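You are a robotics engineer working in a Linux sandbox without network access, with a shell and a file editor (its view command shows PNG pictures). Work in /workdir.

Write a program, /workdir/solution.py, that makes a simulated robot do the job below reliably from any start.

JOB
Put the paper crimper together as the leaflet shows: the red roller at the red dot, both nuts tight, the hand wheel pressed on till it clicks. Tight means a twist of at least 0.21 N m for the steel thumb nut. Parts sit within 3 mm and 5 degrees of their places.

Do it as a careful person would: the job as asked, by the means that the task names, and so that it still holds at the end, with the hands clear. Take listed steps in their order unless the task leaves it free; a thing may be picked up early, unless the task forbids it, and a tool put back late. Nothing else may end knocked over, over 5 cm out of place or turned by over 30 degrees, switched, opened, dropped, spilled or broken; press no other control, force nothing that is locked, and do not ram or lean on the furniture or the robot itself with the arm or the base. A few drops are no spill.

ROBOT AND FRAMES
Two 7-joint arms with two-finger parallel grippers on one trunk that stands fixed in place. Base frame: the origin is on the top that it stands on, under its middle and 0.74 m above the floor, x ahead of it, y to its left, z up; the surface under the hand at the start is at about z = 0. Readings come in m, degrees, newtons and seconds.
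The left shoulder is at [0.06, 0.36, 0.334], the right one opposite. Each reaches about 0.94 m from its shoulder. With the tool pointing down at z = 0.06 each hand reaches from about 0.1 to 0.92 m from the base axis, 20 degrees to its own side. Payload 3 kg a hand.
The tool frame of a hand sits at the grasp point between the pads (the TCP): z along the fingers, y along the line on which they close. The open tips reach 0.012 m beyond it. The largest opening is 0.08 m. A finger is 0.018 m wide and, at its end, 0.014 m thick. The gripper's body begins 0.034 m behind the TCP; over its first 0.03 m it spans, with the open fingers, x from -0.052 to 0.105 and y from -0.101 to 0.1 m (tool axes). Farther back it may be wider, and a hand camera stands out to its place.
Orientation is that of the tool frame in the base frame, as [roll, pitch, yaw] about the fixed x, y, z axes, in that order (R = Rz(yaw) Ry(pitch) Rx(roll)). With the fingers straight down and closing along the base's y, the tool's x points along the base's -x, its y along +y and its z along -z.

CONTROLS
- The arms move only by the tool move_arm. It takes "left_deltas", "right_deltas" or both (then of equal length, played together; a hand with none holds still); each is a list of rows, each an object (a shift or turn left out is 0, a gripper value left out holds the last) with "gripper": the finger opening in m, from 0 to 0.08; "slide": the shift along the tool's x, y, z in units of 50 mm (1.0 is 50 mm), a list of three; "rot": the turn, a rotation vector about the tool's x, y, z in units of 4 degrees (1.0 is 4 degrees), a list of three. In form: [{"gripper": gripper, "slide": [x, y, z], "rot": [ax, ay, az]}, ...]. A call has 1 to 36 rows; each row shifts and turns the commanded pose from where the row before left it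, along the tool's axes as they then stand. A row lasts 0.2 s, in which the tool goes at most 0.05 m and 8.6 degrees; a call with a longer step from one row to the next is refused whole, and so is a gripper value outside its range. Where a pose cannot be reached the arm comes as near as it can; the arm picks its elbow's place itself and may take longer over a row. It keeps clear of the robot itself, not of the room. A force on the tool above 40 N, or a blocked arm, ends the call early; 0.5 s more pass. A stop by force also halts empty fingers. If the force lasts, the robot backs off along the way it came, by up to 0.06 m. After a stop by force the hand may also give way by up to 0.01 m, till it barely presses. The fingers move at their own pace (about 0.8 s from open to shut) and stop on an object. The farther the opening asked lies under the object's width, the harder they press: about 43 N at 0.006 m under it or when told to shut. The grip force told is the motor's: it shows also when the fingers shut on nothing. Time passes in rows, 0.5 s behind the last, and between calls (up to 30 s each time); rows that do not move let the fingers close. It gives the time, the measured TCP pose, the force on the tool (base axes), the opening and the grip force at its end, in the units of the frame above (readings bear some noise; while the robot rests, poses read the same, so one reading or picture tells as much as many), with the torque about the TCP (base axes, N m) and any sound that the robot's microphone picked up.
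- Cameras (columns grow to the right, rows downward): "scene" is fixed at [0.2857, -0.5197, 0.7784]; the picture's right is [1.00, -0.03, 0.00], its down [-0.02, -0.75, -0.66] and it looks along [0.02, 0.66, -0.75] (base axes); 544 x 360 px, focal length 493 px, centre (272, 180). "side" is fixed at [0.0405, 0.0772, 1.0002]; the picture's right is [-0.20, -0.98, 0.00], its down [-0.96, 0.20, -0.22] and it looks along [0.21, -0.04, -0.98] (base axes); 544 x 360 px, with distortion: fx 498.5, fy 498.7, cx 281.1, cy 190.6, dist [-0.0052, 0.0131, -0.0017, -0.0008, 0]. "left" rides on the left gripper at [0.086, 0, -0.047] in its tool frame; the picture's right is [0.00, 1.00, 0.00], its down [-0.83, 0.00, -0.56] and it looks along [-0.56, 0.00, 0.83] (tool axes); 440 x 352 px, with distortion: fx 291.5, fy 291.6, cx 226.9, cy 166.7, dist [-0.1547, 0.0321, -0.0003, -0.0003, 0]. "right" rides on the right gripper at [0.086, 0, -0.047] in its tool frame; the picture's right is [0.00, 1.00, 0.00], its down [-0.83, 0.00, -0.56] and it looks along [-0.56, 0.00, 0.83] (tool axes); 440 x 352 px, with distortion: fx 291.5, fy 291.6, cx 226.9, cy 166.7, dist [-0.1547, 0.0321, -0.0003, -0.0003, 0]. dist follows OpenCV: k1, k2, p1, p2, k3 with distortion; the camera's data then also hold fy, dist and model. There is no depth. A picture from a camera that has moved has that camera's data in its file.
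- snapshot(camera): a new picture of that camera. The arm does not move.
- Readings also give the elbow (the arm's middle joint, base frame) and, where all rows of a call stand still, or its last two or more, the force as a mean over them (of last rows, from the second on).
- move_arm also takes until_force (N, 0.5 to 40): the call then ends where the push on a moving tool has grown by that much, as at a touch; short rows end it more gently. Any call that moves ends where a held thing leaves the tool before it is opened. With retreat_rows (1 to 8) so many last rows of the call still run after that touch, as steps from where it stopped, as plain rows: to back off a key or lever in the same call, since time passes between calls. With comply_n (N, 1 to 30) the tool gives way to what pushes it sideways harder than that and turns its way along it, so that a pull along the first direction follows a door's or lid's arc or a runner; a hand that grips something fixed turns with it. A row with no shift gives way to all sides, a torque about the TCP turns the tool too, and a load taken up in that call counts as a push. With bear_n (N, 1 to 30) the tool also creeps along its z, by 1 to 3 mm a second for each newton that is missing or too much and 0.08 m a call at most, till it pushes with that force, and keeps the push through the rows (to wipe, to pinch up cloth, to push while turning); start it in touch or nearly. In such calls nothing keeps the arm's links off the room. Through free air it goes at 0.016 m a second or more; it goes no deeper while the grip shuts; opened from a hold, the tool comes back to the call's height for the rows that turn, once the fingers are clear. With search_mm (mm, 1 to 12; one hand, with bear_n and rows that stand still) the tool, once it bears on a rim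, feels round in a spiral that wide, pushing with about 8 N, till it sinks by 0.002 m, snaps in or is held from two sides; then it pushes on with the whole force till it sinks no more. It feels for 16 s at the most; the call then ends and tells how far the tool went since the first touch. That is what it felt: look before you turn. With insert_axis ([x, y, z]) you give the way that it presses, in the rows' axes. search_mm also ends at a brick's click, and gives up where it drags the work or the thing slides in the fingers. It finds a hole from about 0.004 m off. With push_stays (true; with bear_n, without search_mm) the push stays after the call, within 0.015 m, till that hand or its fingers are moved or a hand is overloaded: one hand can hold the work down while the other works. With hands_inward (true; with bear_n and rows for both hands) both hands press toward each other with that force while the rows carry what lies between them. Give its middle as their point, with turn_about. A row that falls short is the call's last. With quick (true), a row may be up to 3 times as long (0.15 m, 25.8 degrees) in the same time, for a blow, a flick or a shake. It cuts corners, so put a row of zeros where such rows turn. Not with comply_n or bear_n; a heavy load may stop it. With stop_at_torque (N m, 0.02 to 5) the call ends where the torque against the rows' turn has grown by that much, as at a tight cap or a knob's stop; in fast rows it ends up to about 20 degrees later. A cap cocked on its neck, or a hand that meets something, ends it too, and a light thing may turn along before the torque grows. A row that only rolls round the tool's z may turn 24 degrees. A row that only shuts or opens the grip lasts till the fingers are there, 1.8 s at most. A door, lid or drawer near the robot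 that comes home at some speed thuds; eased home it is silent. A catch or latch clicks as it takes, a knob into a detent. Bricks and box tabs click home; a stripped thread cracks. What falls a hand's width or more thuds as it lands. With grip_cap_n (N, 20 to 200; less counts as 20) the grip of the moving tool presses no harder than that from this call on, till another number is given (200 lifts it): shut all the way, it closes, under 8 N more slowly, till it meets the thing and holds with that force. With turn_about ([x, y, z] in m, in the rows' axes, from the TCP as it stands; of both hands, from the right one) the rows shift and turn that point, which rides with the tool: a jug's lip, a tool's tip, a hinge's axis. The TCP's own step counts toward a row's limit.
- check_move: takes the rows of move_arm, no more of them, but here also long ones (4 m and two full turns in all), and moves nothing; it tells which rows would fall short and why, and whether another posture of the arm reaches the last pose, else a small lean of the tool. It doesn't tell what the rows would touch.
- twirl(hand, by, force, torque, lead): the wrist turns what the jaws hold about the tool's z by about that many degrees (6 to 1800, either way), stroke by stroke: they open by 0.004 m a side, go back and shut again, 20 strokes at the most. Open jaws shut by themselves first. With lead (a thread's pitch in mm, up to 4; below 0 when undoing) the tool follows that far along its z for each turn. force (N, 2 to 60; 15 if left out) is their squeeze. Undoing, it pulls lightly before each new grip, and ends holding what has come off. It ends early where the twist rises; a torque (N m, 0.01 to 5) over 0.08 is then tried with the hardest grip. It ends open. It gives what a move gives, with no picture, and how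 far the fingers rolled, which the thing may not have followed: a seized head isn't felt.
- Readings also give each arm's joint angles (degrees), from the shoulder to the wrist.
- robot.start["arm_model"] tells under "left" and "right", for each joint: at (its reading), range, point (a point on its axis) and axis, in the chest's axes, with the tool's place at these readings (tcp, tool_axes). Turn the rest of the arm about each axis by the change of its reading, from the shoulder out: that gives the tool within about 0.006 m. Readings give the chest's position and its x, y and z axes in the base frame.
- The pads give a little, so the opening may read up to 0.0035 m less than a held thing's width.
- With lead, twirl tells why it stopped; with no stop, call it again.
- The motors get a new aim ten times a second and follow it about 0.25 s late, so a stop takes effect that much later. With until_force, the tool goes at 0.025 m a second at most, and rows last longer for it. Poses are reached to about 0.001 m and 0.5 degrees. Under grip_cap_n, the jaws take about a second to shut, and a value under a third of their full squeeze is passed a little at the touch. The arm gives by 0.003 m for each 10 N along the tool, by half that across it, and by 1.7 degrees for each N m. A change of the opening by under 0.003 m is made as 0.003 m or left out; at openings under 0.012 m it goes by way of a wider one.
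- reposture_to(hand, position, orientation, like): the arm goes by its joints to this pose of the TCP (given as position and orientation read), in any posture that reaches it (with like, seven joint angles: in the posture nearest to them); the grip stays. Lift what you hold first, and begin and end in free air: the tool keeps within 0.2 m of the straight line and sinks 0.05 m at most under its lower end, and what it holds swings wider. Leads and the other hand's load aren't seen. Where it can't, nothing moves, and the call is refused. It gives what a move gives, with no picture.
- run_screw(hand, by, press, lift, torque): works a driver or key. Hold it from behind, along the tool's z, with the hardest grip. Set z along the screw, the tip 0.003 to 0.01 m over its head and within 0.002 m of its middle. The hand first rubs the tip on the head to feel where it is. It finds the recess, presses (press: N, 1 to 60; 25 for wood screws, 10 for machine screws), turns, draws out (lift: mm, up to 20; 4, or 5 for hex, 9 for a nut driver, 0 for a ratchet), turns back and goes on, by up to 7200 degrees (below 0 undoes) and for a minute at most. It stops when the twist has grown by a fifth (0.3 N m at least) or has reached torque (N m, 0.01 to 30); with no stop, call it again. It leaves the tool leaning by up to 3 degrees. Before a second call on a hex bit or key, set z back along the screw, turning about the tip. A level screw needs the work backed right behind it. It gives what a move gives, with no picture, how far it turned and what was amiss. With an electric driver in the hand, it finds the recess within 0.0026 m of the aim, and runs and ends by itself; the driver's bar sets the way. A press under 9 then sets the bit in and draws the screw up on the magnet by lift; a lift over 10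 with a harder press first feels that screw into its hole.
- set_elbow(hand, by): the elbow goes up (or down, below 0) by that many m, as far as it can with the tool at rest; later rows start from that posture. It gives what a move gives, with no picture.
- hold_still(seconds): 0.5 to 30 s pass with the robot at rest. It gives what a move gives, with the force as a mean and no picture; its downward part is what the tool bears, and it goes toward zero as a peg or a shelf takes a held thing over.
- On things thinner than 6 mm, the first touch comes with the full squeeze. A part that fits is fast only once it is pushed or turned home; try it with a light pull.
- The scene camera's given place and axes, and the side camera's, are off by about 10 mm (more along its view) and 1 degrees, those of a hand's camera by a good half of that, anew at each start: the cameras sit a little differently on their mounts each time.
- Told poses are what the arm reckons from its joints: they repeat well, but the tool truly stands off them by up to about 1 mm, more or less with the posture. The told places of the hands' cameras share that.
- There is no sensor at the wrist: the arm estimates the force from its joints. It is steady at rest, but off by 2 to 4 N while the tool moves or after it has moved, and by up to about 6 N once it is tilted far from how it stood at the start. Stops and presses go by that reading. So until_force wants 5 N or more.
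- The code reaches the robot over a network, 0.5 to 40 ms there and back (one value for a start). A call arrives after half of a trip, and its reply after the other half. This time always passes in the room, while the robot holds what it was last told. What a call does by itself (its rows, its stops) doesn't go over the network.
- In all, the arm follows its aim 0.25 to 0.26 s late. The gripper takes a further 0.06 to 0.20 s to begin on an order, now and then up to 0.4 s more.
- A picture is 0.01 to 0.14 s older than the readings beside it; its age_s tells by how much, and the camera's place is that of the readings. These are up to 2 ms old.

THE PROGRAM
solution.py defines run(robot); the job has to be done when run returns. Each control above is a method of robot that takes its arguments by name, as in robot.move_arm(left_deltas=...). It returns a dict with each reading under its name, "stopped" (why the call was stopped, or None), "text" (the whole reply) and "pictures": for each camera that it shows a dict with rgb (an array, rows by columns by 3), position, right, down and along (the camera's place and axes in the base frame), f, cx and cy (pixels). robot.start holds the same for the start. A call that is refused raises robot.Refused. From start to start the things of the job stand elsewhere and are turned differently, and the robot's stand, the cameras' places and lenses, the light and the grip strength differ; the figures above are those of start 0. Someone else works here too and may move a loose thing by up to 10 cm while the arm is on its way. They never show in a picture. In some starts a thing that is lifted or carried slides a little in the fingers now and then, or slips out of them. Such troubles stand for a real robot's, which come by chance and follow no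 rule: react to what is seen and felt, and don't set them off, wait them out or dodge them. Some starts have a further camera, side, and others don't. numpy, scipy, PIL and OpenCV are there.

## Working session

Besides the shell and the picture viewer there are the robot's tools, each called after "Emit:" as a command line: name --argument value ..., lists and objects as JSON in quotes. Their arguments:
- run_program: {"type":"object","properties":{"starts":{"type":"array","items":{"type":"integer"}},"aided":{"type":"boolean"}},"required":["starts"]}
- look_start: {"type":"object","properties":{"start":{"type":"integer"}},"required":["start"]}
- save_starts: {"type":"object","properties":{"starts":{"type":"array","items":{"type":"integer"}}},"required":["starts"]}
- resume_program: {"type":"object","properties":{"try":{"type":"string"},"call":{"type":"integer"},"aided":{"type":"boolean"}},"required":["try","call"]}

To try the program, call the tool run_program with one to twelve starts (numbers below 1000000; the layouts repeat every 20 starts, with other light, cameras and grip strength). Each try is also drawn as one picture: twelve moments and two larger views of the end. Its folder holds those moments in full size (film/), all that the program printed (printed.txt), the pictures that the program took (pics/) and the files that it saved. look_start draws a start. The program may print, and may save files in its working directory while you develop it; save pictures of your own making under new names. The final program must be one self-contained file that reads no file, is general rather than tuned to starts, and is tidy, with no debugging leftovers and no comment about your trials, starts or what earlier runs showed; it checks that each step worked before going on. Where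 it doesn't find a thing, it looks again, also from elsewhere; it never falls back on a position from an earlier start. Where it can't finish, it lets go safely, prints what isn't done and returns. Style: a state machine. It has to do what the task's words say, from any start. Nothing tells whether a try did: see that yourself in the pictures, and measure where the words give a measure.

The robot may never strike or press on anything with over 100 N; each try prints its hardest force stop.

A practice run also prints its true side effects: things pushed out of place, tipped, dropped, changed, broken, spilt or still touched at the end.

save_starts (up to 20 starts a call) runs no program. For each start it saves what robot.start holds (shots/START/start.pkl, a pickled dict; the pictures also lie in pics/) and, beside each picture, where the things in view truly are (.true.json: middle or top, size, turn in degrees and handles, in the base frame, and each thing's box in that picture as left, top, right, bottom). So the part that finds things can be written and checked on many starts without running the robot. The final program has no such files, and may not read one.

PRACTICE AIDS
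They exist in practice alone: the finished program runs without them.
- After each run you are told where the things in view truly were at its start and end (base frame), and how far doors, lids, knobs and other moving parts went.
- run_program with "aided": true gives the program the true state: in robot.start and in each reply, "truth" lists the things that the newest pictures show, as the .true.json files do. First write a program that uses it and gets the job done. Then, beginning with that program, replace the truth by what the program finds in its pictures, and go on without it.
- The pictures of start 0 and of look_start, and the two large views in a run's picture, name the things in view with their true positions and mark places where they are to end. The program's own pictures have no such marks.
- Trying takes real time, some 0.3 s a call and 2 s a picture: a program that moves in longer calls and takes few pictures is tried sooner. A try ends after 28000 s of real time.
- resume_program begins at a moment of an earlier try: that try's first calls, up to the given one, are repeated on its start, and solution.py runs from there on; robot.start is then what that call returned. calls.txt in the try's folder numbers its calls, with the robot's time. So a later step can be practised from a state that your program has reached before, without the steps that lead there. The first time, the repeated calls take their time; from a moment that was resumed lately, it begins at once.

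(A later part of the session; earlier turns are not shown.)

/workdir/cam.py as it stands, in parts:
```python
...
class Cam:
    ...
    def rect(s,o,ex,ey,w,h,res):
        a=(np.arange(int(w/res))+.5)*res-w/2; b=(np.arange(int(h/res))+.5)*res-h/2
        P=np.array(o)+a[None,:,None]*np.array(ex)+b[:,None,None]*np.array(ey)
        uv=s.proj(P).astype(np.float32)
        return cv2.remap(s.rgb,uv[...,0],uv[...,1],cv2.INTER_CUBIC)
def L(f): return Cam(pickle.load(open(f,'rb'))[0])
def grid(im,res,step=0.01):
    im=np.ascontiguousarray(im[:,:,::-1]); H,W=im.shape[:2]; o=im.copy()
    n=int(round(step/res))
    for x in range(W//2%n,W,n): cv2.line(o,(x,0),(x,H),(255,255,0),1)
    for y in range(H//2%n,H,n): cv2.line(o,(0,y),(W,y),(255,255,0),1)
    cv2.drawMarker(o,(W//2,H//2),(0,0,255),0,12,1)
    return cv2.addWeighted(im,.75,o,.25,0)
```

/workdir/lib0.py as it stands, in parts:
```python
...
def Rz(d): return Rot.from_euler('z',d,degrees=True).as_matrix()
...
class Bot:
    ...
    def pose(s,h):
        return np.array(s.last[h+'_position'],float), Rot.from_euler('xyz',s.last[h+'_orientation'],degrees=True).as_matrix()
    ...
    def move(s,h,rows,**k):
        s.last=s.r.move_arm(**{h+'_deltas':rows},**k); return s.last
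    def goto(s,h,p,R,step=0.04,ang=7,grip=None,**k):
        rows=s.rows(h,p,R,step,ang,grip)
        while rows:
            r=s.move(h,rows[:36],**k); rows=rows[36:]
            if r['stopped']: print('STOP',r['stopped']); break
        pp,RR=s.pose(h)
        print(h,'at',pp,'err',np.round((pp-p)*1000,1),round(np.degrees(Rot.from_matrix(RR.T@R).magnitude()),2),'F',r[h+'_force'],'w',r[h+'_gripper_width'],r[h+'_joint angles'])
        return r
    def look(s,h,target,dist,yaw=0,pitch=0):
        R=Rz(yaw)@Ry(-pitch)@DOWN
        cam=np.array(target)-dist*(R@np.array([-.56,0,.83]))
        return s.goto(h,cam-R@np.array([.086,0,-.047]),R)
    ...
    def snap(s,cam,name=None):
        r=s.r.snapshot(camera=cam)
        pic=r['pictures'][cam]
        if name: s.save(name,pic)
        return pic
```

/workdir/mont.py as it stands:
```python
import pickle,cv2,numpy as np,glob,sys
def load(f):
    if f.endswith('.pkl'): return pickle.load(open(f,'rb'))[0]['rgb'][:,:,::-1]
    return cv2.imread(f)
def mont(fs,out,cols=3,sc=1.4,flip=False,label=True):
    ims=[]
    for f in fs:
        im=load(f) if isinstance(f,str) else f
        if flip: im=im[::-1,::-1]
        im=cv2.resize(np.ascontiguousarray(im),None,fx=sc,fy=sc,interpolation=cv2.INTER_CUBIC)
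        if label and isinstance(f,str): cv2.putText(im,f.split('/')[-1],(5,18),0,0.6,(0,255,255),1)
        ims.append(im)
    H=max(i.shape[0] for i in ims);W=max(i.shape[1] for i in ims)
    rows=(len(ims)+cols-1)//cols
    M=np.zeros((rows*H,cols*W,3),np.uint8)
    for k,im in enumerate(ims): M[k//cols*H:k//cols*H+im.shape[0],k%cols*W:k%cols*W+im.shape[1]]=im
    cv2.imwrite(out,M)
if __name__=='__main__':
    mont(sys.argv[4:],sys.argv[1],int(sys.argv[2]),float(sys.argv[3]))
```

View /workdir/v/m.png

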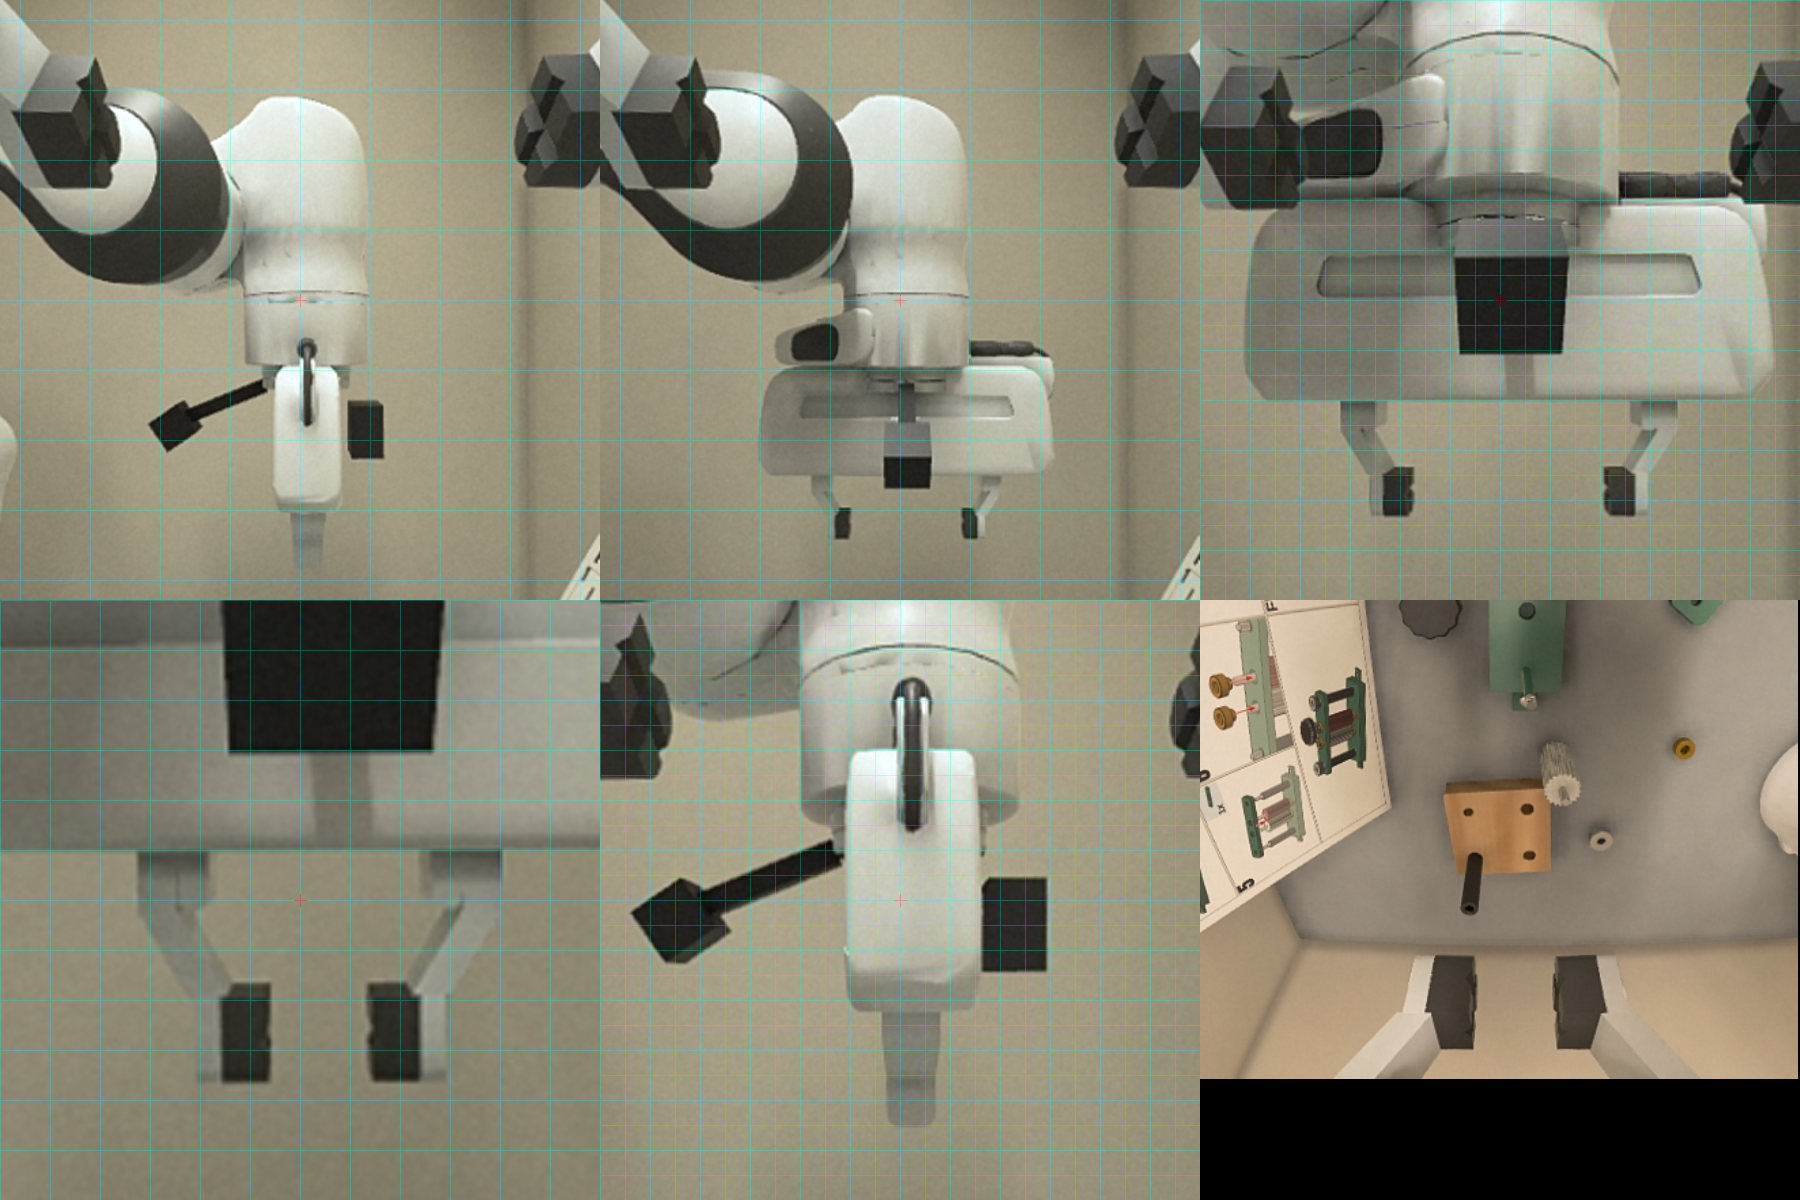

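```bash
cd /workdir; mkdir -p src; cat > src/00_head.py <<'E'
"""Assembles the paper crimper that the leaflet shows."""

import itertools
import math
from dataclasses import dataclass, field, replace

import cv2
import numpy as np
from scipy import ndimage
from scipy.spatial.transform import Rotation

MM = 0.001
X, Y, Z = np.eye(3)
DOWN = np.diag([-1.0, 1.0, -1.0])


def unit(v):
    return v / np.maximum(np.linalg.norm(v, axis=-1, keepdims=True), 1e-12)


def turn(rotvec):
    """The rotation matrix of a rotation vector in radians."""
    return cv2.Rodrigues(np.asarray(rotvec, float))[0]


def about(axis, degrees):
    return turn(np.asarray(axis) * math.radians(degrees))


def rotvec_of(R):
    return Rotation.from_matrix(R).as_rotvec()


def heading(degrees):
    return np.array([math.cos(math.radians(degrees)), math.sin(math.radians(degrees)), 0.0])


def bearing(v):
    return math.degrees(math.atan2(v[1], v[0]))


def wrap(degrees):
    return (degrees + 180.0) % 360.0 - 180.0


def angle_between(a, b):
    return math.degrees(math.acos(np.clip(unit(a) @ unit(b), -1.0, 1.0)))


def swing(a, b):
    """The shortest rotation that takes direction a to direction b."""
    return about(unit(np.cross(a, b)), angle_between(a, b))


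def flat(v):
    """The distance in the table's plane."""
    return math.hypot(v[0], v[1])


def tool_axes(yaw, pitch=0.0):
    """Fingers down, the camera looking toward yaw; pitch raises its gaze."""
    return about(Z, yaw) @ about(Y, -pitch) @ DOWN


@dataclass
class Pose:
    p: np.ndarray
    R: np.ndarray

    def __matmul__(self, other):
        return Pose(self.p + self.R @ other.p, self.R @ other.R)

    def inverse(self):
        return Pose(-self.R.T @ self.p, self.R.T)

    def place(self, points):
        return self.p + np.asarray(points) @ self.R.T

    def local(self, points):
        return (np.asarray(points) - self.p) @ self.R

    def shifted(self, by):
        return Pose(self.p + by, self.R)

    def toward(self, other, share):
        spin = rotvec_of(self.R.T @ other.R)
        return Pose(self.p + share * (other.p - self.p), self.R @ turn(share * spin))

    def apart(self, other):
        """The distance and the angle in degrees to another pose."""
        spin = rotvec_of(self.R.T @ other.R)
        return np.linalg.norm(other.p - self.p), math.degrees(np.linalg.norm(spin))

    @property
    def axis(self):
        return self.R[:, 2]
E
cat > src/40_kin.py <<'E'


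class Chain:
    """The joints of one arm: where its links are, and which angles reach a pose."""

    def __init__(self, model, chest):
        self.rest = np.array(model["at"], float)
        self.low, self.high = np.array(model["range"], float).T
        self.points = chest.place(model["point"])
        self.axes = unit(np.array(model["axis"], float) @ chest.R.T)
        self.tool = Pose(chest.place(model["tcp"]),
                         Rotation.from_matrix(chest.R @ np.array(model["tool_axes"]).T).as_matrix())

    def forward(self, q):
        """The tool's pose, with a point on each joint's axis and that axis."""
        R, shift = np.eye(3), np.zeros(3)
        points, axes = np.empty((7, 3)), np.empty((7, 3))
        for i, change in enumerate(np.radians(q - self.rest)):
            points[i], axes[i] = R @ self.points[i] + shift, R @ self.axes[i]
            R = R @ turn(self.axes[i] * change)
            shift = points[i] - R @ self.points[i]
        return Pose(R @ self.tool.p + shift, R @ self.tool.R), points, axes

    def reach(self, q, goal, free=slice(None), rounds=40):
        """The least change of the free joints that brings the tool to goal, or None."""
        q = np.array(q, float)
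        for _ in range(rounds):
            tool, points, axes = self.forward(q)
            error = np.r_[goal.p - tool.p, cv2.Rodrigues(goal.R @ tool.R.T)[0].ravel()]
            if np.abs(error).max() < 3e-4:
                return q
            J = np.hstack([np.cross(axes, tool.p - points), axes]).T[:, free]
            step = np.degrees(J.T @ np.linalg.solve(J @ J.T + 1e-4 * np.eye(6), error))
            q[free] += step * min(1.0, 25.0 / np.abs(step).max())
        return None

    def room_to_limits(self, q):
        return min((q - self.low).min(), (self.high - q).min())

    def posture(self, goal, swivel):
        """The elbow-up posture for goal with the third joint at swivel, or None."""
        shoulder = self.points[0]
        azimuth = bearing(goal.p - 0.2 * goal.axis - shoulder) * np.sign(self.axes[0, 2])
        q = np.array([azimuth - swivel, 0.0, swivel, 130.0, 0.0, 50.0, 0.0])
        tool, _, axes = self.forward(q)
        q[6] = math.degrees(rotvec_of(swing(goal.axis, tool.axis) @ goal.R @ tool.R.T) @ axes[6])
        q = self.reach(q, goal, [0, 1, 3, 4, 5, 6])
        if q is not None:
            middle = (self.low[6] + self.high[6]) / 2
            q[6] = middle + wrap(q[6] - middle)
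        return q
E
cat src/00_head.py src/40_kin.py > k.py; cat > t_kin.py <<'E'
from k import *
import pickle,time
d=pickle.load(open('shots/8/start.pkl','rb'))
chest=Pose(np.array(d['chest position']),np.array(d['chest axes']).T)
np.set_printoptions(precision=1,suppress=True)
for h in ('left','right'):
    c=Chain(d['arm_model'][h],chest)
    q={'left':[-8.1, -32.9, 23.2, 148.6, 13.9, 62.8, 5.2],'right':[94.0, -19.1, -44.3, 134.6, 57.5, 26.5, -89.1]}[h]
    t,p,a=c.forward(np.array(q)); print(h,np.round(t.p*1000),np.round(p[3]*1000))
# pinv prediction
c=Chain(d['arm_model']['right'],chest)
q=np.array(d['right_joint angles']); cur=c.forward(q)[0]
for goal in (Pose(np.array([.4,-.25,.38]),DOWN),Pose(np.array([.42,-.15,.36]),tool_axes(90)),Pose(np.array([.42,-.0234,.495]),tool_axes(90,56)),Pose(np.array([.42,.1168,.415]),tool_axes(90,56))):
    for s in np.linspace(0,1,20): q=c.reach(q,cur.toward(goal,s))
    cur=goal; print(q)
t=time.time()
for yaw in (0,90,180,-90,-60):
    print(yaw,c.posture(Pose(np.array([.35,.1,.3]),tool_axes(yaw)),0))
print(time.time()-t)
c=Chain(d['arm_model']['left'],chest)
for q in ([15.3, -52.5, -4.2, 158.1, -3.7, 74.6, -39.4],[15.6, -53.1, -3.5, 158.9, 2.0, 71.3, -44.1],[16.9, -52.6, -1.3, 160.0, 9.6, 66.7, -48.0]):
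    t,p,a=c.forward(np.array(q)); print(p[3]*1000,a[3]*100)
E
python3 t_kin.py
```

```text
left [420. 251. 329.] [-43. 313. 641.]
right [419.  77. 415.] [ 121. -403.  652.]
[ 27.6 -36.6  -8.2 145.8  -5.2  70.7  22.7]
[ 51.2 -25.6 -18.9 139.2  -8.9  65.4 -52.3]
[ 74.7 -35.6 -34.6 138.8  36.2  38.1 -73.8]
[ 97.9 -11.9 -46.  128.9  63.6  27.6 -91.1]
0 [ 57.8   1.2   0.  122.    0.   56.8  57.8]
90 [ 57.8   1.2   0.  122.    0.   56.8 -32.2]
180 [  57.8    1.2    0.   122.     0.    56.8 -122.2]
-90 [  57.8    1.2    0.   122.     0.    56.8 -212.2]
-60 [ 57.8   1.2   0.  122.    0.   56.8 117.8]
0.019069433212280273
[-132.2  418.7  591.7] [22.  97.4 -5.8]
[-134.7  419.4  589.7] [23.3 97.1 -4.9]
[-132.   420.1  591.5] [27.7 96.1 -1.8]
```

```bash
cd /workdir; cat lib0.py > solution.py; cat >> solution.py <<'E'
def run(robot):
    b=Bot(robot)
    b.goto('right',[0.40,-0.25,0.38],DOWN)
    b.goto('left',[0.42,0.25,0.33],DOWN)
    b.goto('right',[0.42,-0.15,0.36],Rz(90)@DOWN)
    b.look('right',[0.42,0.25,0.37],0.24,90,56)
    b.goto('left',[0.42,0.25,0.33],Rz(-90)@DOWN)
    b.snap('right','h0')
    b.goto('left',[0.42,0.36,0.5],Rz(-90)@DOWN)
    b.goto('right',[0.35,0.0,0.3],Rz(90)@DOWN)
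    b.goto('right',[0.38,0.1,0.2],Rz(90)@DOWN)
    def rep(tag):
        print(tag,b.last['t'],b.last['right_position'],b.last['right_orientation'],b.last['right_force'],b.last['right_moment'])
    for i in range(3):
        b.move('right',[{}]*3); rep('still')
    for i in range(8):
        b.move('right',[{'slide':[0.004,0,0]}]); rep('+x .2')
    for i in range(8):
        b.move('right',[{'slide':[-0.004,0,0]}]); rep('-x .2')
    for i in range(6):
        b.move('right',[{'slide':[0,0.006,0]}]); rep('+y .3')
    for i in range(6):
        b.move('right',[{'slide':[0,-0.006,0]}]); rep('-y .3')
    for i in range(5):
        b.move('right',[{'rot':[0,0.05,0]}]); rep('+ry .2')
    for i in range(5):
        b.move('right',[{'rot':[0,-0.05,0]}]); rep('-ry .2')
    for i in range(4):
        b.move('right',[{'slide':[0,0,0.04]}]*3); rep('+z 6')
    for i in range(4):
        b.move('right',[{'slide':[0,0,-0.04]}]*3); rep('-z 6')
    b.last=robot.hold_still(seconds=2); rep('hold')
    print(b.last['text'])
E
```

```text
(no output)
```

Emit:
run_program --starts '[8]'

```text
start 8: the program ran to its end; ended at 62 s after 59 calls; force stops 0; side effects: none; picture: runs/008_start8/film.png
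truly, at the start (base frame, m): brass bush middle [0.244, 0.315, 0.008], turned -178.0 degrees; brass bush middle [0.464, 0.102, 0.008], turned 26.0 degrees; spacer sleeve middle [0.461, 0.447, 0.066], turned -86.0 degrees; idle roller middle [0.377, 0.322, 0.055], turned -77.0 degrees; brass bush middle [0.299, -0.063, 0.008], turned -12.0 degrees; brass bush middle [0.327, -0.009, 0.008], turned 12.0 degrees; spacer sleeve middle [0.468, -0.103, 0.066], turned -96.0 degrees; drive roller middle [0.473, 0.032, 0.062], turned 44.0 degrees; bearing plate middle [0.226, 0.12, 0.005], turned -122.0 degrees; steel thumb nut middle [0.317, 0.428, 0.009], turned -171.0 degrees; steel thumb nut middle [0.317, -0.083, 0.009], turned 19.0 degrees; hand wheel middle [0.488, 0.187, 0.014], turned -79.0 degrees; paper crimper leaflet middle [0.645, 0.179, 0.133], turned -92.0 degrees; parts block middle [0.44, -0.068, 0.022], turned -96.0 degrees; parts block middle [0.432, 0.414, 0.022], turned -86.0 degrees; heart tile middle [0.378, -0.183, 0.013], turned -86.0 degrees
truly, at the end (base frame, m): brass bush middle [0.244, 0.315, 0.008], turned -178.0 degrees; brass bush middle [0.464, 0.102, 0.008], turned 26.0 degrees; spacer sleeve middle [0.461, 0.447, 0.066], turned -86.0 degrees; idle roller middle [0.377, 0.322, 0.055], turned -77.0 degrees; brass bush middle [0.299, -0.063, 0.008], turned -12.0 degrees; brass bush middle [0.327, -0.009, 0.008], turned 12.0 degrees; spacer sleeve middle [0.468, -0.103, 0.066], turned -96.0 degrees; drive roller middle [0.473, 0.032, 0.062], turned 44.0 degrees; bearing plate middle [0.226, 0.12, 0.005], turned -122.0 degrees; steel thumb nut middle [0.317, 0.428, 0.009], turned -171.0 degrees; steel thumb nut middle [0.317, -0.083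, 0.009], turned 19.0 degrees; hand wheel middle [0.488, 0.187, 0.014], turned -79.0 degrees; parts block middle [0.44, -0.068, 0.022], turned -96.0 degrees; paper crimper leaflet middle [0.645, 0.179, 0.133], turned -92.0 degrees; heart tile middle [0.378, -0.183, 0.013], turned -86.0 degrees; parts block middle [0.432, 0.414, 0.022], turned -86.0 degrees
3] [0.3, 0.7, -1.9] [0.03, 0.07, 0.0]
+ry .2 44.1 [0.3801, 0.0996, 0.1992] [179.9, -0.7, -90.3] [0.0, 0.8, -1.2] [0.08, 0.07, 0.08]
+ry .2 44.8 [0.3801, 0.0996, 0.1992] [179.9, -0.7, -90.3] [0.0, 0.8, -1.0] [0.08, 0.08, 0.08]
+ry .2 45.5 [0.3801, 0.0996, 0.1992] [179.9, -0.7, -90.3] [0.0, 0.7, -1.0] [0.08, 0.07, 0.09]
+ry .2 46.3 [0.3801, 0.0997, 0.1992] [179.8, -1.2, -90.3] [-0.1, 0.5, -0.7] [0.1, 0.06, 0.08]
-ry .2 47.0 [0.3801, 0.0997, 0.1992] [179.8, -1.2, -90.3] [-0.2, 0.6, -0.7] [0.09, 0.06, 0.09]
-ry .2 47.7 [0.3802, 0.0996, 0.1991] [179.9, -0.6, -90.3] [-1.2, 1.8, -0.9] [-0.08, -0.02, 0.15]
-ry .2 48.5 [0.3801, 0.0995, 0.1992] [179.9, -0.7, -90.3] [-1.1, 1.8, -1.0] [-0.08, -0.01, 0.14]
-ry .2 49.2 [0.3801, 0.0995, 0.1991] [179.9, -0.7, -90.3] [-1.1, 1.8, -1.0] [-0.08, -0.02, 0.14]
-ry .2 49.9 [0.3801, 0.0994, 0.1992] [179.9, -0.2, -90.3] [-0.3, 0.4, -0.5] [0.11, 0.03, 0.07]
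+z 6 51.1 [0.3802, 0.0994, 0.193] [179.9, -0.2, -90.3] [1.2, 0.5, -1.4] [0.17, 0.1, 0.14]
+z 6 52.2 [0.3805, 0.0997, 0.1874] [179.9, -0.2, -90.3] [0.2, 0.4, -0.9] [0.21, 0.01, 0.06]
+z 6 53.4 [0.3803, 0.0996, 0.1817] [179.9, -0.2, -90.3] [-1.3, 0.3, -0.3] [0.03, -0.13, 0.12]
+z 6 54.5 [0.3806, 0.0999, 0.1752] [179.9, -0.2, -90.3] [0.6, -0.1, 0.9] [0.23, 0.05, 0.21]
-z 6 55.6 [0.3803, 0.0998, 0.181] [179.9, -0.2, -90.3] [1.2, 0.4, 0.0] [-0.03, 0.09, 0.09]
-z 6 56.8 [0.3804, 0.0999, 0.1874] [179.9, -0.2, -90.3] [0.0, 0.7, -1.7] [0.04, 0.04, 0.2]
-z 6 57.9 [0.38, 0.0997, 0.1934] [179.9, -0.2, -90.3] [-0.1, 0.4, -1.9] [0.13, -0.09, -0.02]
-z 6 59.0 [0.3802, 0.0994, 0.1991] [179.9, -0.2, -90.3] [-0.4, 0.8, -1.6] [0.11, 0.02, -0.01]
hold 61.5 [0.3802, 0.0994, 0.1989] [179.9, -0.2, -90.3] [-0.3, 0.8, -1.7] [0.11, 0.02, 0.0]
t: 61.5
left_position: [0.4192, 0.3595, 0.5]
left_orientation: [-179.9, -0.1, 90.0]
left_force: [-0.5, 0.0, -0.8]
left_mean force: [-0.49, 0.05, -0.83]
left_moment: [0.01, -0.14, 0.0]
left_gripper_width: 0.0801
left_finger_force: 0.1
left_joint angles: [4.4, -35.4, -3.0, 127.5, -1.8, 87.9, -88.0]
left_elbow: [-0.0549, 0.373, 0.6389]
right_position: [0.3802, 0.0994, 0.1989]
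right_orientation: [179.9, -0.2, -90.3]
right_force: [-0.3, 0.8, -1.7]
right_mean force: [-0.33, 0.78, -1.68]
right_moment: [0.11, 0.02, 0.0]
right_gripper_width: 0.0801
right_finger_force: 0.0
right_joint angles: [66.8, 12.4, -11.8, 124.0, 3.5, 44.2, -37.0]
right_elbow: [0.1329, -0.232, 0.6249]
chest position: [-0.0001, -0.0, 0.334]
chest axes: [[1.0, 0.0, 0.0], [0.0, 1.0, 0.0], [0.0, 0.0, 1.0]]
```

```bash
cd /workdir; sed -n 8,45p runs/008_start8/printed.txt; python3 -c "
from cam import *
c=L('runs/008_start8/h0.pkl')
cv2.imwrite('v/m.png',grid(c.rect([0.42,0.21,0.39],[1,0,0],[0,0,-1],.24,.2,0.0004),0.0004))
"
```

```text
right at [0.3797 0.0998 0.1987] err [-0.3 -0.2 -1.3] 0.41 F [-0.6, 0.6, -0.4] w 0.0801 [64.3, 12.4, -9.3, 123.9, 2.8, 44.3, -36.9]
still 19.8 [0.3801, 0.0996, 0.199] [179.9, -0.2, -90.3] [-0.2, -0.9, -0.8] [0.11, 0.08, 0.05]
still 20.9 [0.3801, 0.0996, 0.199] [179.9, -0.2, -90.3] [-0.1, -0.9, -0.8] [0.11, 0.08, 0.05]
still 22.1 [0.3801, 0.0996, 0.199] [179.9, -0.2, -90.3] [-0.2, -0.9, -0.8] [0.11, 0.07, 0.05]
+x .2 22.8 [0.3801, 0.0996, 0.199] [179.9, -0.2, -90.3] [-0.2, -0.9, -0.9] [0.11, 0.07, 0.05]
+x .2 23.5 [0.3801, 0.0996, 0.199] [179.9, -0.2, -90.3] [-0.2, -0.8, -0.8] [0.09, 0.06, 0.06]
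+x .2 24.2 [0.3801, 0.0996, 0.199] [179.9, -0.2, -90.3] [-0.2, -0.9, -0.8] [0.11, 0.06, 0.05]
+x .2 25.0 [0.3801, 0.0996, 0.199] [179.9, -0.2, -90.3] [-0.2, -0.9, -0.8] [0.11, 0.07, 0.05]
+x .2 25.7 [0.3799, 0.0986, 0.199] [179.9, -0.2, -90.3] [0.3, 0.8, -1.4] [0.05, 0.08, 0.0]
+x .2 26.5 [0.3798, 0.0986, 0.1989] [179.9, -0.2, -90.3] [0.3, 0.8, -1.5] [0.05, 0.08, 0.0]
+x .2 27.2 [0.3798, 0.0986, 0.1989] [179.9, -0.2, -90.3] [0.3, 0.8, -1.5] [0.04, 0.08, 0.0]
+x .2 27.9 [0.3798, 0.0986, 0.1989] [179.9, -0.2, -90.3] [0.3, 0.8, -1.5] [0.05, 0.08, 0.0]
-x .2 28.7 [0.3798, 0.0986, 0.1989] [179.9, -0.2, -90.3] [0.3, 0.8, -1.5] [0.05, 0.08, 0.0]
-x .2 29.4 [0.3798, 0.0986, 0.1989] [179.9, -0.2, -90.3] [0.2, 0.8, -1.5] [0.06, 0.07, 0.0]
-x .2 30.1 [0.3798, 0.0986, 0.1989] [179.9, -0.2, -90.3] [0.2, 0.8, -1.5] [0.06, 0.08, 0.01]
-x .2 30.9 [0.3798, 0.0986, 0.1989] [179.9, -0.2, -90.3] [0.2, 0.8, -1.5] [0.06, 0.07, 0.0]
-x .2 31.6 [0.3798, 0.0986, 0.1989] [179.9, -0.2, -90.3] [0.2, 0.7, -1.4] [0.05, 0.08, 0.0]
-x .2 32.3 [0.3802, 0.0996, 0.1987] [179.9, -0.2, -90.3] [0.0, 0.5, -2.2] [0.08, 0.01, -0.09]
-x .2 33.1 [0.3802, 0.0996, 0.1989] [179.9, -0.2, -90.3] [0.0, 0.5, -2.2] [0.07, 0.0, -0.08]
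-x .2 33.8 [0.3802, 0.0996, 0.1989] [179.9, -0.2, -90.3] [0.0, 0.6, -2.2] [0.07, 0.0, -0.09]
+y .3 34.5 [0.3802, 0.0996, 0.1988] [179.9, -0.2, -90.3] [0.1, 0.5, -2.2] [0.07, 0.01, -0.08]
+y .3 35.3 [0.3802, 0.0996, 0.1989] [179.9, -0.2, -90.3] [0.0, 0.5, -2.2] [0.07, 0.01, -0.08]
+y .3 36.0 [0.379, 0.0999, 0.1986] [179.9, -0.2, -90.3] [-0.1, 0.2, -1.4] [0.11, 0.04, -0.1]
+y .3 36.7 [0.379, 0.0998, 0.1986] [179.9, -0.2, -90.3] [-0.1, 0.2, -1.4] [0.11, 0.04, -0.1]
+y .3 37.5 [0.379, 0.0998, 0.1986] [179.9, -0.2, -90.3] [-0.2, 0.2, -1.3] [0.11, 0.04, -0.09]
+y .3 38.2 [0.379, 0.0998, 0.1986] [179.9, -0.2, -90.3] [-0.2, 0.2, -1.4] [0.11, 0.04, -0.1]
-y .3 38.9 [0.379, 0.0998, 0.1986] [179.9, -0.2, -90.3] [-0.2, 0.2, -1.4] [0.11, 0.04, -0.1]
-y .3 39.7 [0.379, 0.0998, 0.1986] [179.9, -0.2, -90.3] [-0.2, 0.2, -1.3] [0.11, 0.03, -0.1]
-y .3 40.4 [0.379, 0.0998, 0.1986] [179.9, -0.2, -90.3] [-0.2, 0.2, -1.4] [0.11, 0.04, -0.1]
-y .3 41.1 [0.379, 0.0998, 0.1986] [179.9, -0.2, -90.3] [-0.2, 0.2, -1.4] [0.11, 0.04, -0.1]
-y .3 41.9 [0.3802, 0.0996, 0.1987] [179.9, -0.2, -90.3] [0.3, 0.8, -1.8] [0.03, 0.08, 0.0]
-y .3 42.6 [0.3801, 0.0997, 0.1988] [179.9, -0.2, -90.3] [0.3, 0.8, -1.9] [0.03, 0.08, 0.01]
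+ry .2 43.3 [0.3801, 0.0997, 0.1988] [179.9, -0.2, -90.3] [0.3, 0.7, -1.9] [0.03, 0.07, 0.0]
+ry .2 44.1 [0.3801, 0.0996, 0.1992] [179.9, -0.7, -90.3] [0.0, 0.8, -1.2] [0.08, 0.07, 0.08]
+ry .2 44.8 [0.3801, 0.0996, 0.1992] [179.9, -0.7, -90.3] [0.0, 0.8, -1.0] [0.08, 0.08, 0.08]
+ry .2 45.5 [0.3801, 0.0996, 0.1992] [179.9, -0.7, -90.3] [0.0, 0.7, -1.0] [0.08, 0.07, 0.09]
+ry .2 46.3 [0.3801, 0.0997, 0.1992] [179.8, -1.2, -90.3] [-0.1, 0.5, -0.7] [0.1, 0.06, 0.08]
-ry .2 47.0 [0.3801, 0.0997, 0.1992] [179.8, -1.2, -90.3] [-0.2, 0.6, -0.7] [0.09, 0.06, 0.09]
```

View /workdir/v/m.png

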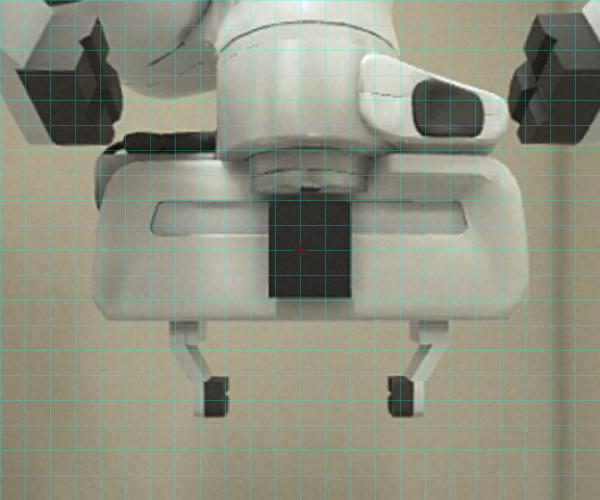

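```bash
cd /workdir
cat > src/10_view.py <<'E'


LENS = Pose(np.array([0.086, 0.0, -0.047]), tool_axes(0).T @ tool_axes(0, 34.2))


def box_corners(low, high):
    return np.array(list(itertools.product(*zip(low, high))))


def finger_boxes(opening):
    half = opening / 2
    boxes = []
    for side in (1, -1):
        for inner, outer, wide, near, far in ((0.0, 0.015, 0.009, 0.012, -0.008),
                                              (0.004, 0.022, 0.010, -0.008, -0.018),
                                              (0.009, 0.028, 0.011, -0.018, -0.034)):
            ys = sorted((side * (half + inner), side * (half + outer)))
            boxes.append(((-wide, ys[0], far), (wide, ys[1], near)))
    return np.array(boxes)


class Mount:
    """How a hand camera truly sits: a shift and a turn from where it is told to be."""

    def __init__(self):
        self.error = np.zeros(6)
        self.known = False


class View:
    """A picture of a hand camera, with the pose of that hand."""

    def __init__(self, picture, mount, tool, opening):
        axes = np.array([picture["right"], picture["down"], picture["along"]], float).T
        self.told = Pose(np.array(picture["position"], float), Rotation.from_matrix(axes).as_matrix())
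        self.mount, self.tool, self.opening = mount, tool, opening
        self.focal = np.array([picture["f"], picture.get("fy", picture["f"])], float)
        self.centre = np.array([picture["cx"], picture["cy"]], float)
        self.lens = np.array(picture.get("dist", np.zeros(5)), float)
        self.rgb = np.asarray(picture["rgb"])
        self.height, self.width = self.rgb.shape[:2]
E
cat > dev_collect.py <<'E'
import pickle
class Arm0:
    def __init__(s,robot,name):
        s.r=robot; s.name=name; s.take(robot.start); s.aim=s.tool
        st=robot.start
        s.chain=Chain(st['arm_model'][name],Pose(np.array(st['chest position']),np.array(st['chest axes']).T))
    def take(s,r):
        n=s.name; s.last=r
        s.tool=Pose(np.array(r[n+'_position']),Rotation.from_euler('xyz',r[n+'_orientation'],degrees=True).as_matrix())
        s.q=np.array(r[n+'_joint angles']); s.w=r[n+'_gripper_width']
    def line(s,goal):
        d,a=s.aim.apart(goal); n=max(1,math.ceil(max(d/0.045,a/8)))
        rows=[];cur=s.aim
        for i in range(1,n+1):
            nx=s.aim.toward(goal,i/n); rel=cur.inverse()@nx
            rows.append({'slide':(rel.p/0.05).tolist(),'rot':(np.degrees(rotvec_of(rel.R))/4).tolist()}); cur=nx
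        r=s.r.move_arm(**{s.name+'_deltas':rows+[{}]}); s.take(r); s.aim=goal
        if r['stopped']: print('STOP',r['stopped']); s.aim=s.tool
        e=s.tool.apart(goal)
        if e[0]>0.003 or e[1]>1.5: print('short',s.name,goal.p,e,s.q); s.aim=s.tool
    def rep(s,goal,sw=0):
        q=s.chain.posture(goal,sw)
        try:
            r=s.r.reposture_to(hand=s.name,position=goal.p.tolist(),orientation=Rotation.from_matrix(goal.R).as_euler('xyz',degrees=True).tolist(),like=q.tolist())
        except s.r.Refused as e:
            print('refused',s.name,goal.p,e); return
        s.take(r); s.aim=s.tool
        if r['stopped']: print('STOP',r['stopped'])
        if np.abs(s.q-q).max()>6: print('posture',q.round(),s.q)
    def snap(s,tag,out):
        out.append(dict(tag=tag,hand=s.name,pic=s.r.snapshot(camera=s.name)['pictures'][s.name],p=s.tool.p,R=s.tool.R,w=s.w,q=s.q))
def P(x,y,z,yaw,pitch=0): return Pose(np.array([x,y,z]),tool_axes(yaw,pitch))
def run(robot):
    L,R=Arm0(robot,'left'),Arm0(robot,'right'); out=[]
    L.line(Pose(np.array([L.tool.p[0],L.tool.p[1],0.45]),L.tool.R))
    L.line(P(.36,.37,.55,0)); L.line(P(.30,.38,.62,90))
    R.line(P(.42,-.15,.33,0))
    R.rep(P(.32,-.15,.3,0,-10))
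    for p in ((.32,-.15,.3,0,-10),(.32,.05,.3,0,-10),(.32,.2,.3,0,-10),(.34,.17,.3,90,-10),(.38,-.0,.3,90,-10),(.38,-.18,.3,90,-10),(.42,-.12,.3,180,-10),(.42,.12,.3,180,-10),(.38,.12,.3,235,-10)):
        R.line(P(*p)); R.snap('survey',out)
    R.rep(P(.32,-.36,.45,0))
    L.line(P(.38,.36,.36,0))
    L.rep(P(.34,.36,.3,0,-10),15)
    for p in ((.34,.36,.3,0,-10),(.34,.17,.3,0,-10),(.4,.33,.3,-90,-10),(.46,.33,.3,-170,-10),(.46,.15,.3,-170,-10)):
        L.line(P(*p)); L.snap('survey',out); print(L.q,L.last['left_elbow'])
    pickle.dump(out,open('views.pkl','wb'))
E
cat src/00_head.py src/40_kin.py dev_collect.py > solution.py; python3 - <<'E'
from k import *
import pickle
d=pickle.load(open('/workdir/shots/8/start.pkl','rb'))
chest=Pose(np.array(d['chest position']),np.array(d['chest axes']).T)
np.set_printoptions(precision=1,suppress=True)
c=Chain(d['arm_model']['left'],chest)
def P(x,y,z,yaw,pitch=0): return Pose(np.array([x,y,z]),tool_axes(yaw,pitch))
for p in ((.30,.38,.62,90),(.34,.36,.3,0,-10),(.34,.17,.3,0,-10),(.4,.33,.3,-90,-10),(.46,.33,.3,-170,-10),(.46,.15,.3,-170,-10)):
    q=c.posture(P(*p),15); print(p,q,c.forward(q)[1][3]*1000)
q=c.posture(P(.34,.36,.3,0,-10),15);cur=P(.34,.36,.3,0,-10)
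for p in ((.34,.17,.3,0,-10),(.4,.33,.3,-90,-10),(.46,.33,.3,-170,-10),(.46,.15,.3,-170,-10)):
    for s in np.linspace(0,1,10): q=c.reach(q,cur.toward(P(*p),s))
    cur=P(*p); print(q,c.forward(q)[1][3]*1000)
E
```

```text
(0.3, 0.38, 0.62, 90) [-41.2 -50.5  15.  114.8  12.6 114.1  63.7] [-71.5 216.7 596.5]
(0.34, 0.36, 0.3, 0, -10) [-15.8 -43.1  15.  159.2   9.6  73.2  -9.3] [-86.1 296.5 619.3]
(0.34, 0.17, 0.3, 0, -10) [ 15.7 -31.3  15.  151.6  13.4  68.3  22. ] [-38.5 365.4 645.5]
(0.4, 0.33, 0.3, -90, -10) [ -5.8 -35.6  15.  156.6  -1.5  59.2 -82.8] [-56.7 326.7 637.3]
(0.46, 0.33, 0.3, -170, -10) [  -9.6  -29.3   15.   154.8    7.    44.1 -170.5] [-20.8 324.6 648.6]
(0.46, 0.15, 0.3, -170, -10) [  14.2  -18.5   15.   145.3   -2.1   44.9 -139.8] [ 30.4 345.4 659. ]
[ -4.6 -36.2  33.7 150.8  24.1  72.   12.2] [-67.5 303.9 629.5]
[  0.9 -34.8   8.5 156.5  -5.9  59.5 -79.1] [-53.7 349.6 640.1]
[  17.6  -29.   -12.8  154.6  -12.7   44.8 -155.8] [-13.8 402.4 649.4]
[  26.9  -17.9    2.5  145.1   -7.8   45.2 -135.6] [ 41.7 365.1 660.1]
```

```bash
cd /workdir; sed -i 's/L.rep(P(.34,.36,.3,0,-10),15)/L.rep(P(.34,.36,.3,0,-10),25)/' dev_collect.py; cat src/00_head.py src/40_kin.py dev_collect.py > solution.py
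```

```text
(no output)
```

Emit:
run_program --starts '[0,1]'

```text
start 0: the program ran to its end; ended at 46 s after 36 calls; force stops 0; side effects: none; picture: runs/009_start0/film.png
truly, at the start (base frame, m): brass bush middle [0.299, 0.037, 0.026], turned 121.0 degrees; brass bush middle [0.245, 0.252, 0.008], turned -53.0 degrees; spacer sleeve middle [0.403, 0.319, 0.066], turned -89.0 degrees; idle roller middle [0.392, 0.102, 0.055], turned 166.0 degrees; brass bush middle [0.139, 0.121, 0.008], turned -125.0 degrees; brass bush middle [0.312, 0.104, 0.026], turned 16.0 degrees; spacer sleeve middle [0.356, -0.188, 0.066], turned -91.0 degrees; drive roller middle [0.324, -0.067, 0.062], turned -95.0 degrees; bearing plate middle [0.136, -0.014, 0.005], turned -123.0 degrees; steel thumb nut middle [0.255, 0.141, 0.009], turned -146.0 degrees; steel thumb nut middle [0.236, -0.04, 0.009], turned 131.0 degrees; hand wheel middle [0.391, 0.013, 0.014], turned -32.0 degrees; paper crimper leaflet middle [0.544, 0.085, 0.133], turned -91.0 degrees; parts block middle [0.372, 0.288, 0.022], turned -89.0 degrees; parts block middle [0.326, -0.157, 0.022], turned -91.0 degrees; brass thumb nut middle [0.408, -0.33, 0.009], turned 90.0 degrees
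truly, at the end (base frame, m): brass bush middle [0.299, 0.037, 0.026], turned 121.0 degrees; brass bush middle [0.245, 0.252, 0.008], turned -53.0 degrees; spacer sleeve middle [0.403, 0.319, 0.066], turned -89.0 degrees; idle roller middle [0.392, 0.102, 0.055], turned 166.0 degrees; brass bush middle [0.139, 0.121, 0.008], turned -125.0 degrees; brass bush middle [0.312, 0.104, 0.026], turned 16.0 degrees; spacer sleeve middle [0.356, -0.188, 0.066], turned -91.0 degrees; drive roller middle [0.324, -0.067, 0.062], turned -95.0 degrees; bearing plate middle [0.136, -0.014, 0.005], turned -123.0 degrees; steel thumb nut middle [0.255, 0.141, 0.009], turned -146.0 degrees; steel thumb nut middle [0.236, -0.04, 0.009], turned 131.0 degrees; hand wheel middle [0.391, 0.013, 0.014], turned -32.0 degrees; paper crimper leaflet middle [0.544, 0.085, 0.133], turned -91.0 degrees; parts block middle [0.372, 0.288, 0.022], turned -89.0 degrees; parts block middle [0.326, -0.157, 0.022], turned -91.0 degrees; letter s tile middle [0.343, -0.34, 0.013], turned -93.0 degrees
[-27.7 -46.   25.9 158.8  17.1  75.5 -16.5] [-0.079, 0.246, 0.607]
[-16.8 -42.3  44.2 150.2  31.8  76.6   5.2] [-0.085, 0.256, 0.6082]
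[ -9.9 -36.4  19.1 156.7   1.5  59.3 -85.2] [-0.058, 0.312, 0.6351]
[   7.5  -28.4   -2.4  154.9   -5.6   44.1 -161.3] [-0.016, 0.3728, 0.6509]
[  14.8  -18.4   14.6  145.3   -2.6   45.  -139.5] [0.0319, 0.3459, 0.6589]

start 1: the program ran to its end; ended at 47 s after 36 calls; force stops 0; side effects: none; picture: runs/009_start1/film.png
truly, at the start (base frame, m): brass bush middle [0.378, -0.003, 0.008], turned -138.0 degrees; brass bush middle [0.281, 0.294, 0.026], turned -114.0 degrees; spacer sleeve middle [0.429, 0.414, 0.066], turned -63.0 degrees; idle roller middle [0.353, 0.253, 0.055], turned -15.0 degrees; brass bush middle [0.313, 0.08, 0.008], turned 52.0 degrees; brass bush middle [0.466, 0.127, 0.008], turned 35.0 degrees; spacer sleeve middle [0.486, -0.125, 0.066], turned -91.0 degrees; drive roller middle [0.505, 0.08, 0.062], turned 88.0 degrees; bearing plate middle [0.18, -0.016, 0.005], turned -29.0 degrees; steel thumb nut middle [0.279, 0.287, 0.009], turned 23.0 degrees; steel thumb nut middle [0.341, -0.057, 0.009], turned 97.0 degrees; hand wheel middle [0.495, 0.191, 0.014], turned -9.0 degrees; parts block middle [0.415, 0.372, 0.022], turned -63.0 degrees; parts block middle [0.455, -0.094, 0.022], turned -91.0 degrees; paper crimper leaflet middle [0.642, 0.167, 0.133], turned -91.0 degrees; brass thumb nut middle [0.508, -0.28, 0.009], turned 90.0 degrees
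truly, at the end (base frame, m): brass bush middle [0.378, -0.003, 0.008], turned -138.0 degrees; brass bush middle [0.281, 0.294, 0.026], turned -114.0 degrees; spacer sleeve middle [0.429, 0.414, 0.066], turned -63.0 degrees; idle roller middle [0.353, 0.253, 0.055], turned -15.0 degrees; brass bush middle [0.313, 0.08, 0.008], turned 52.0 degrees; brass bush middle [0.466, 0.127, 0.008], turned 35.0 degrees; spacer sleeve middle [0.486, -0.125, 0.066], turned -91.0 degrees; drive roller middle [0.505, 0.08, 0.062], turned 88.0 degrees; bearing plate middle [0.18, -0.016, 0.005], turned -29.0 degrees; steel thumb nut middle [0.279, 0.287, 0.009], turned 23.0 degrees; steel thumb nut middle [0.341, -0.057, 0.009], turned 97.0 degrees; hand wheel middle [0.495, 0.191, 0.014], turned -9.0 degrees; paper crimper leaflet middle [0.642, 0.167, 0.133], turned -91.0 degrees; parts block middle [0.415, 0.372, 0.022], turned -63.0 degrees; parts block middle [0.455, -0.094, 0.022], turned -91.0 degrees; letter g tile middle [0.288, -0.375, 0.013], turned -90.0 degrees
[-27.4 -46.1  25.7 158.9  17.2  75.1 -17. ] [-0.0799, 0.2469, 0.607]
[-17.1 -42.7  44.4 150.1  32.2  76.6   4.5] [-0.0868, 0.254, 0.6061]
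[-10.4 -36.6  19.5 156.7   2.   59.  -86. ] [-0.059, 0.3098, 0.6339]
[   7.1  -28.4   -2.   154.8   -5.    44.2 -161.6] [-0.0171, 0.3731, 0.651]
[  14.5  -18.4   14.9  145.1   -2.1   45.1 -139.8] [0.0309, 0.346, 0.6589]
```

```bash
cd /workdir; python3 -c "
import pickle
from mont import mont
v=pickle.load(open('runs/009_start1/views.pkl','rb'))
mont([x['pic']['rgb'][:,:,::-1] for x in v],'v/m.png',4,1.0)
"
```

```text
(no output)
```

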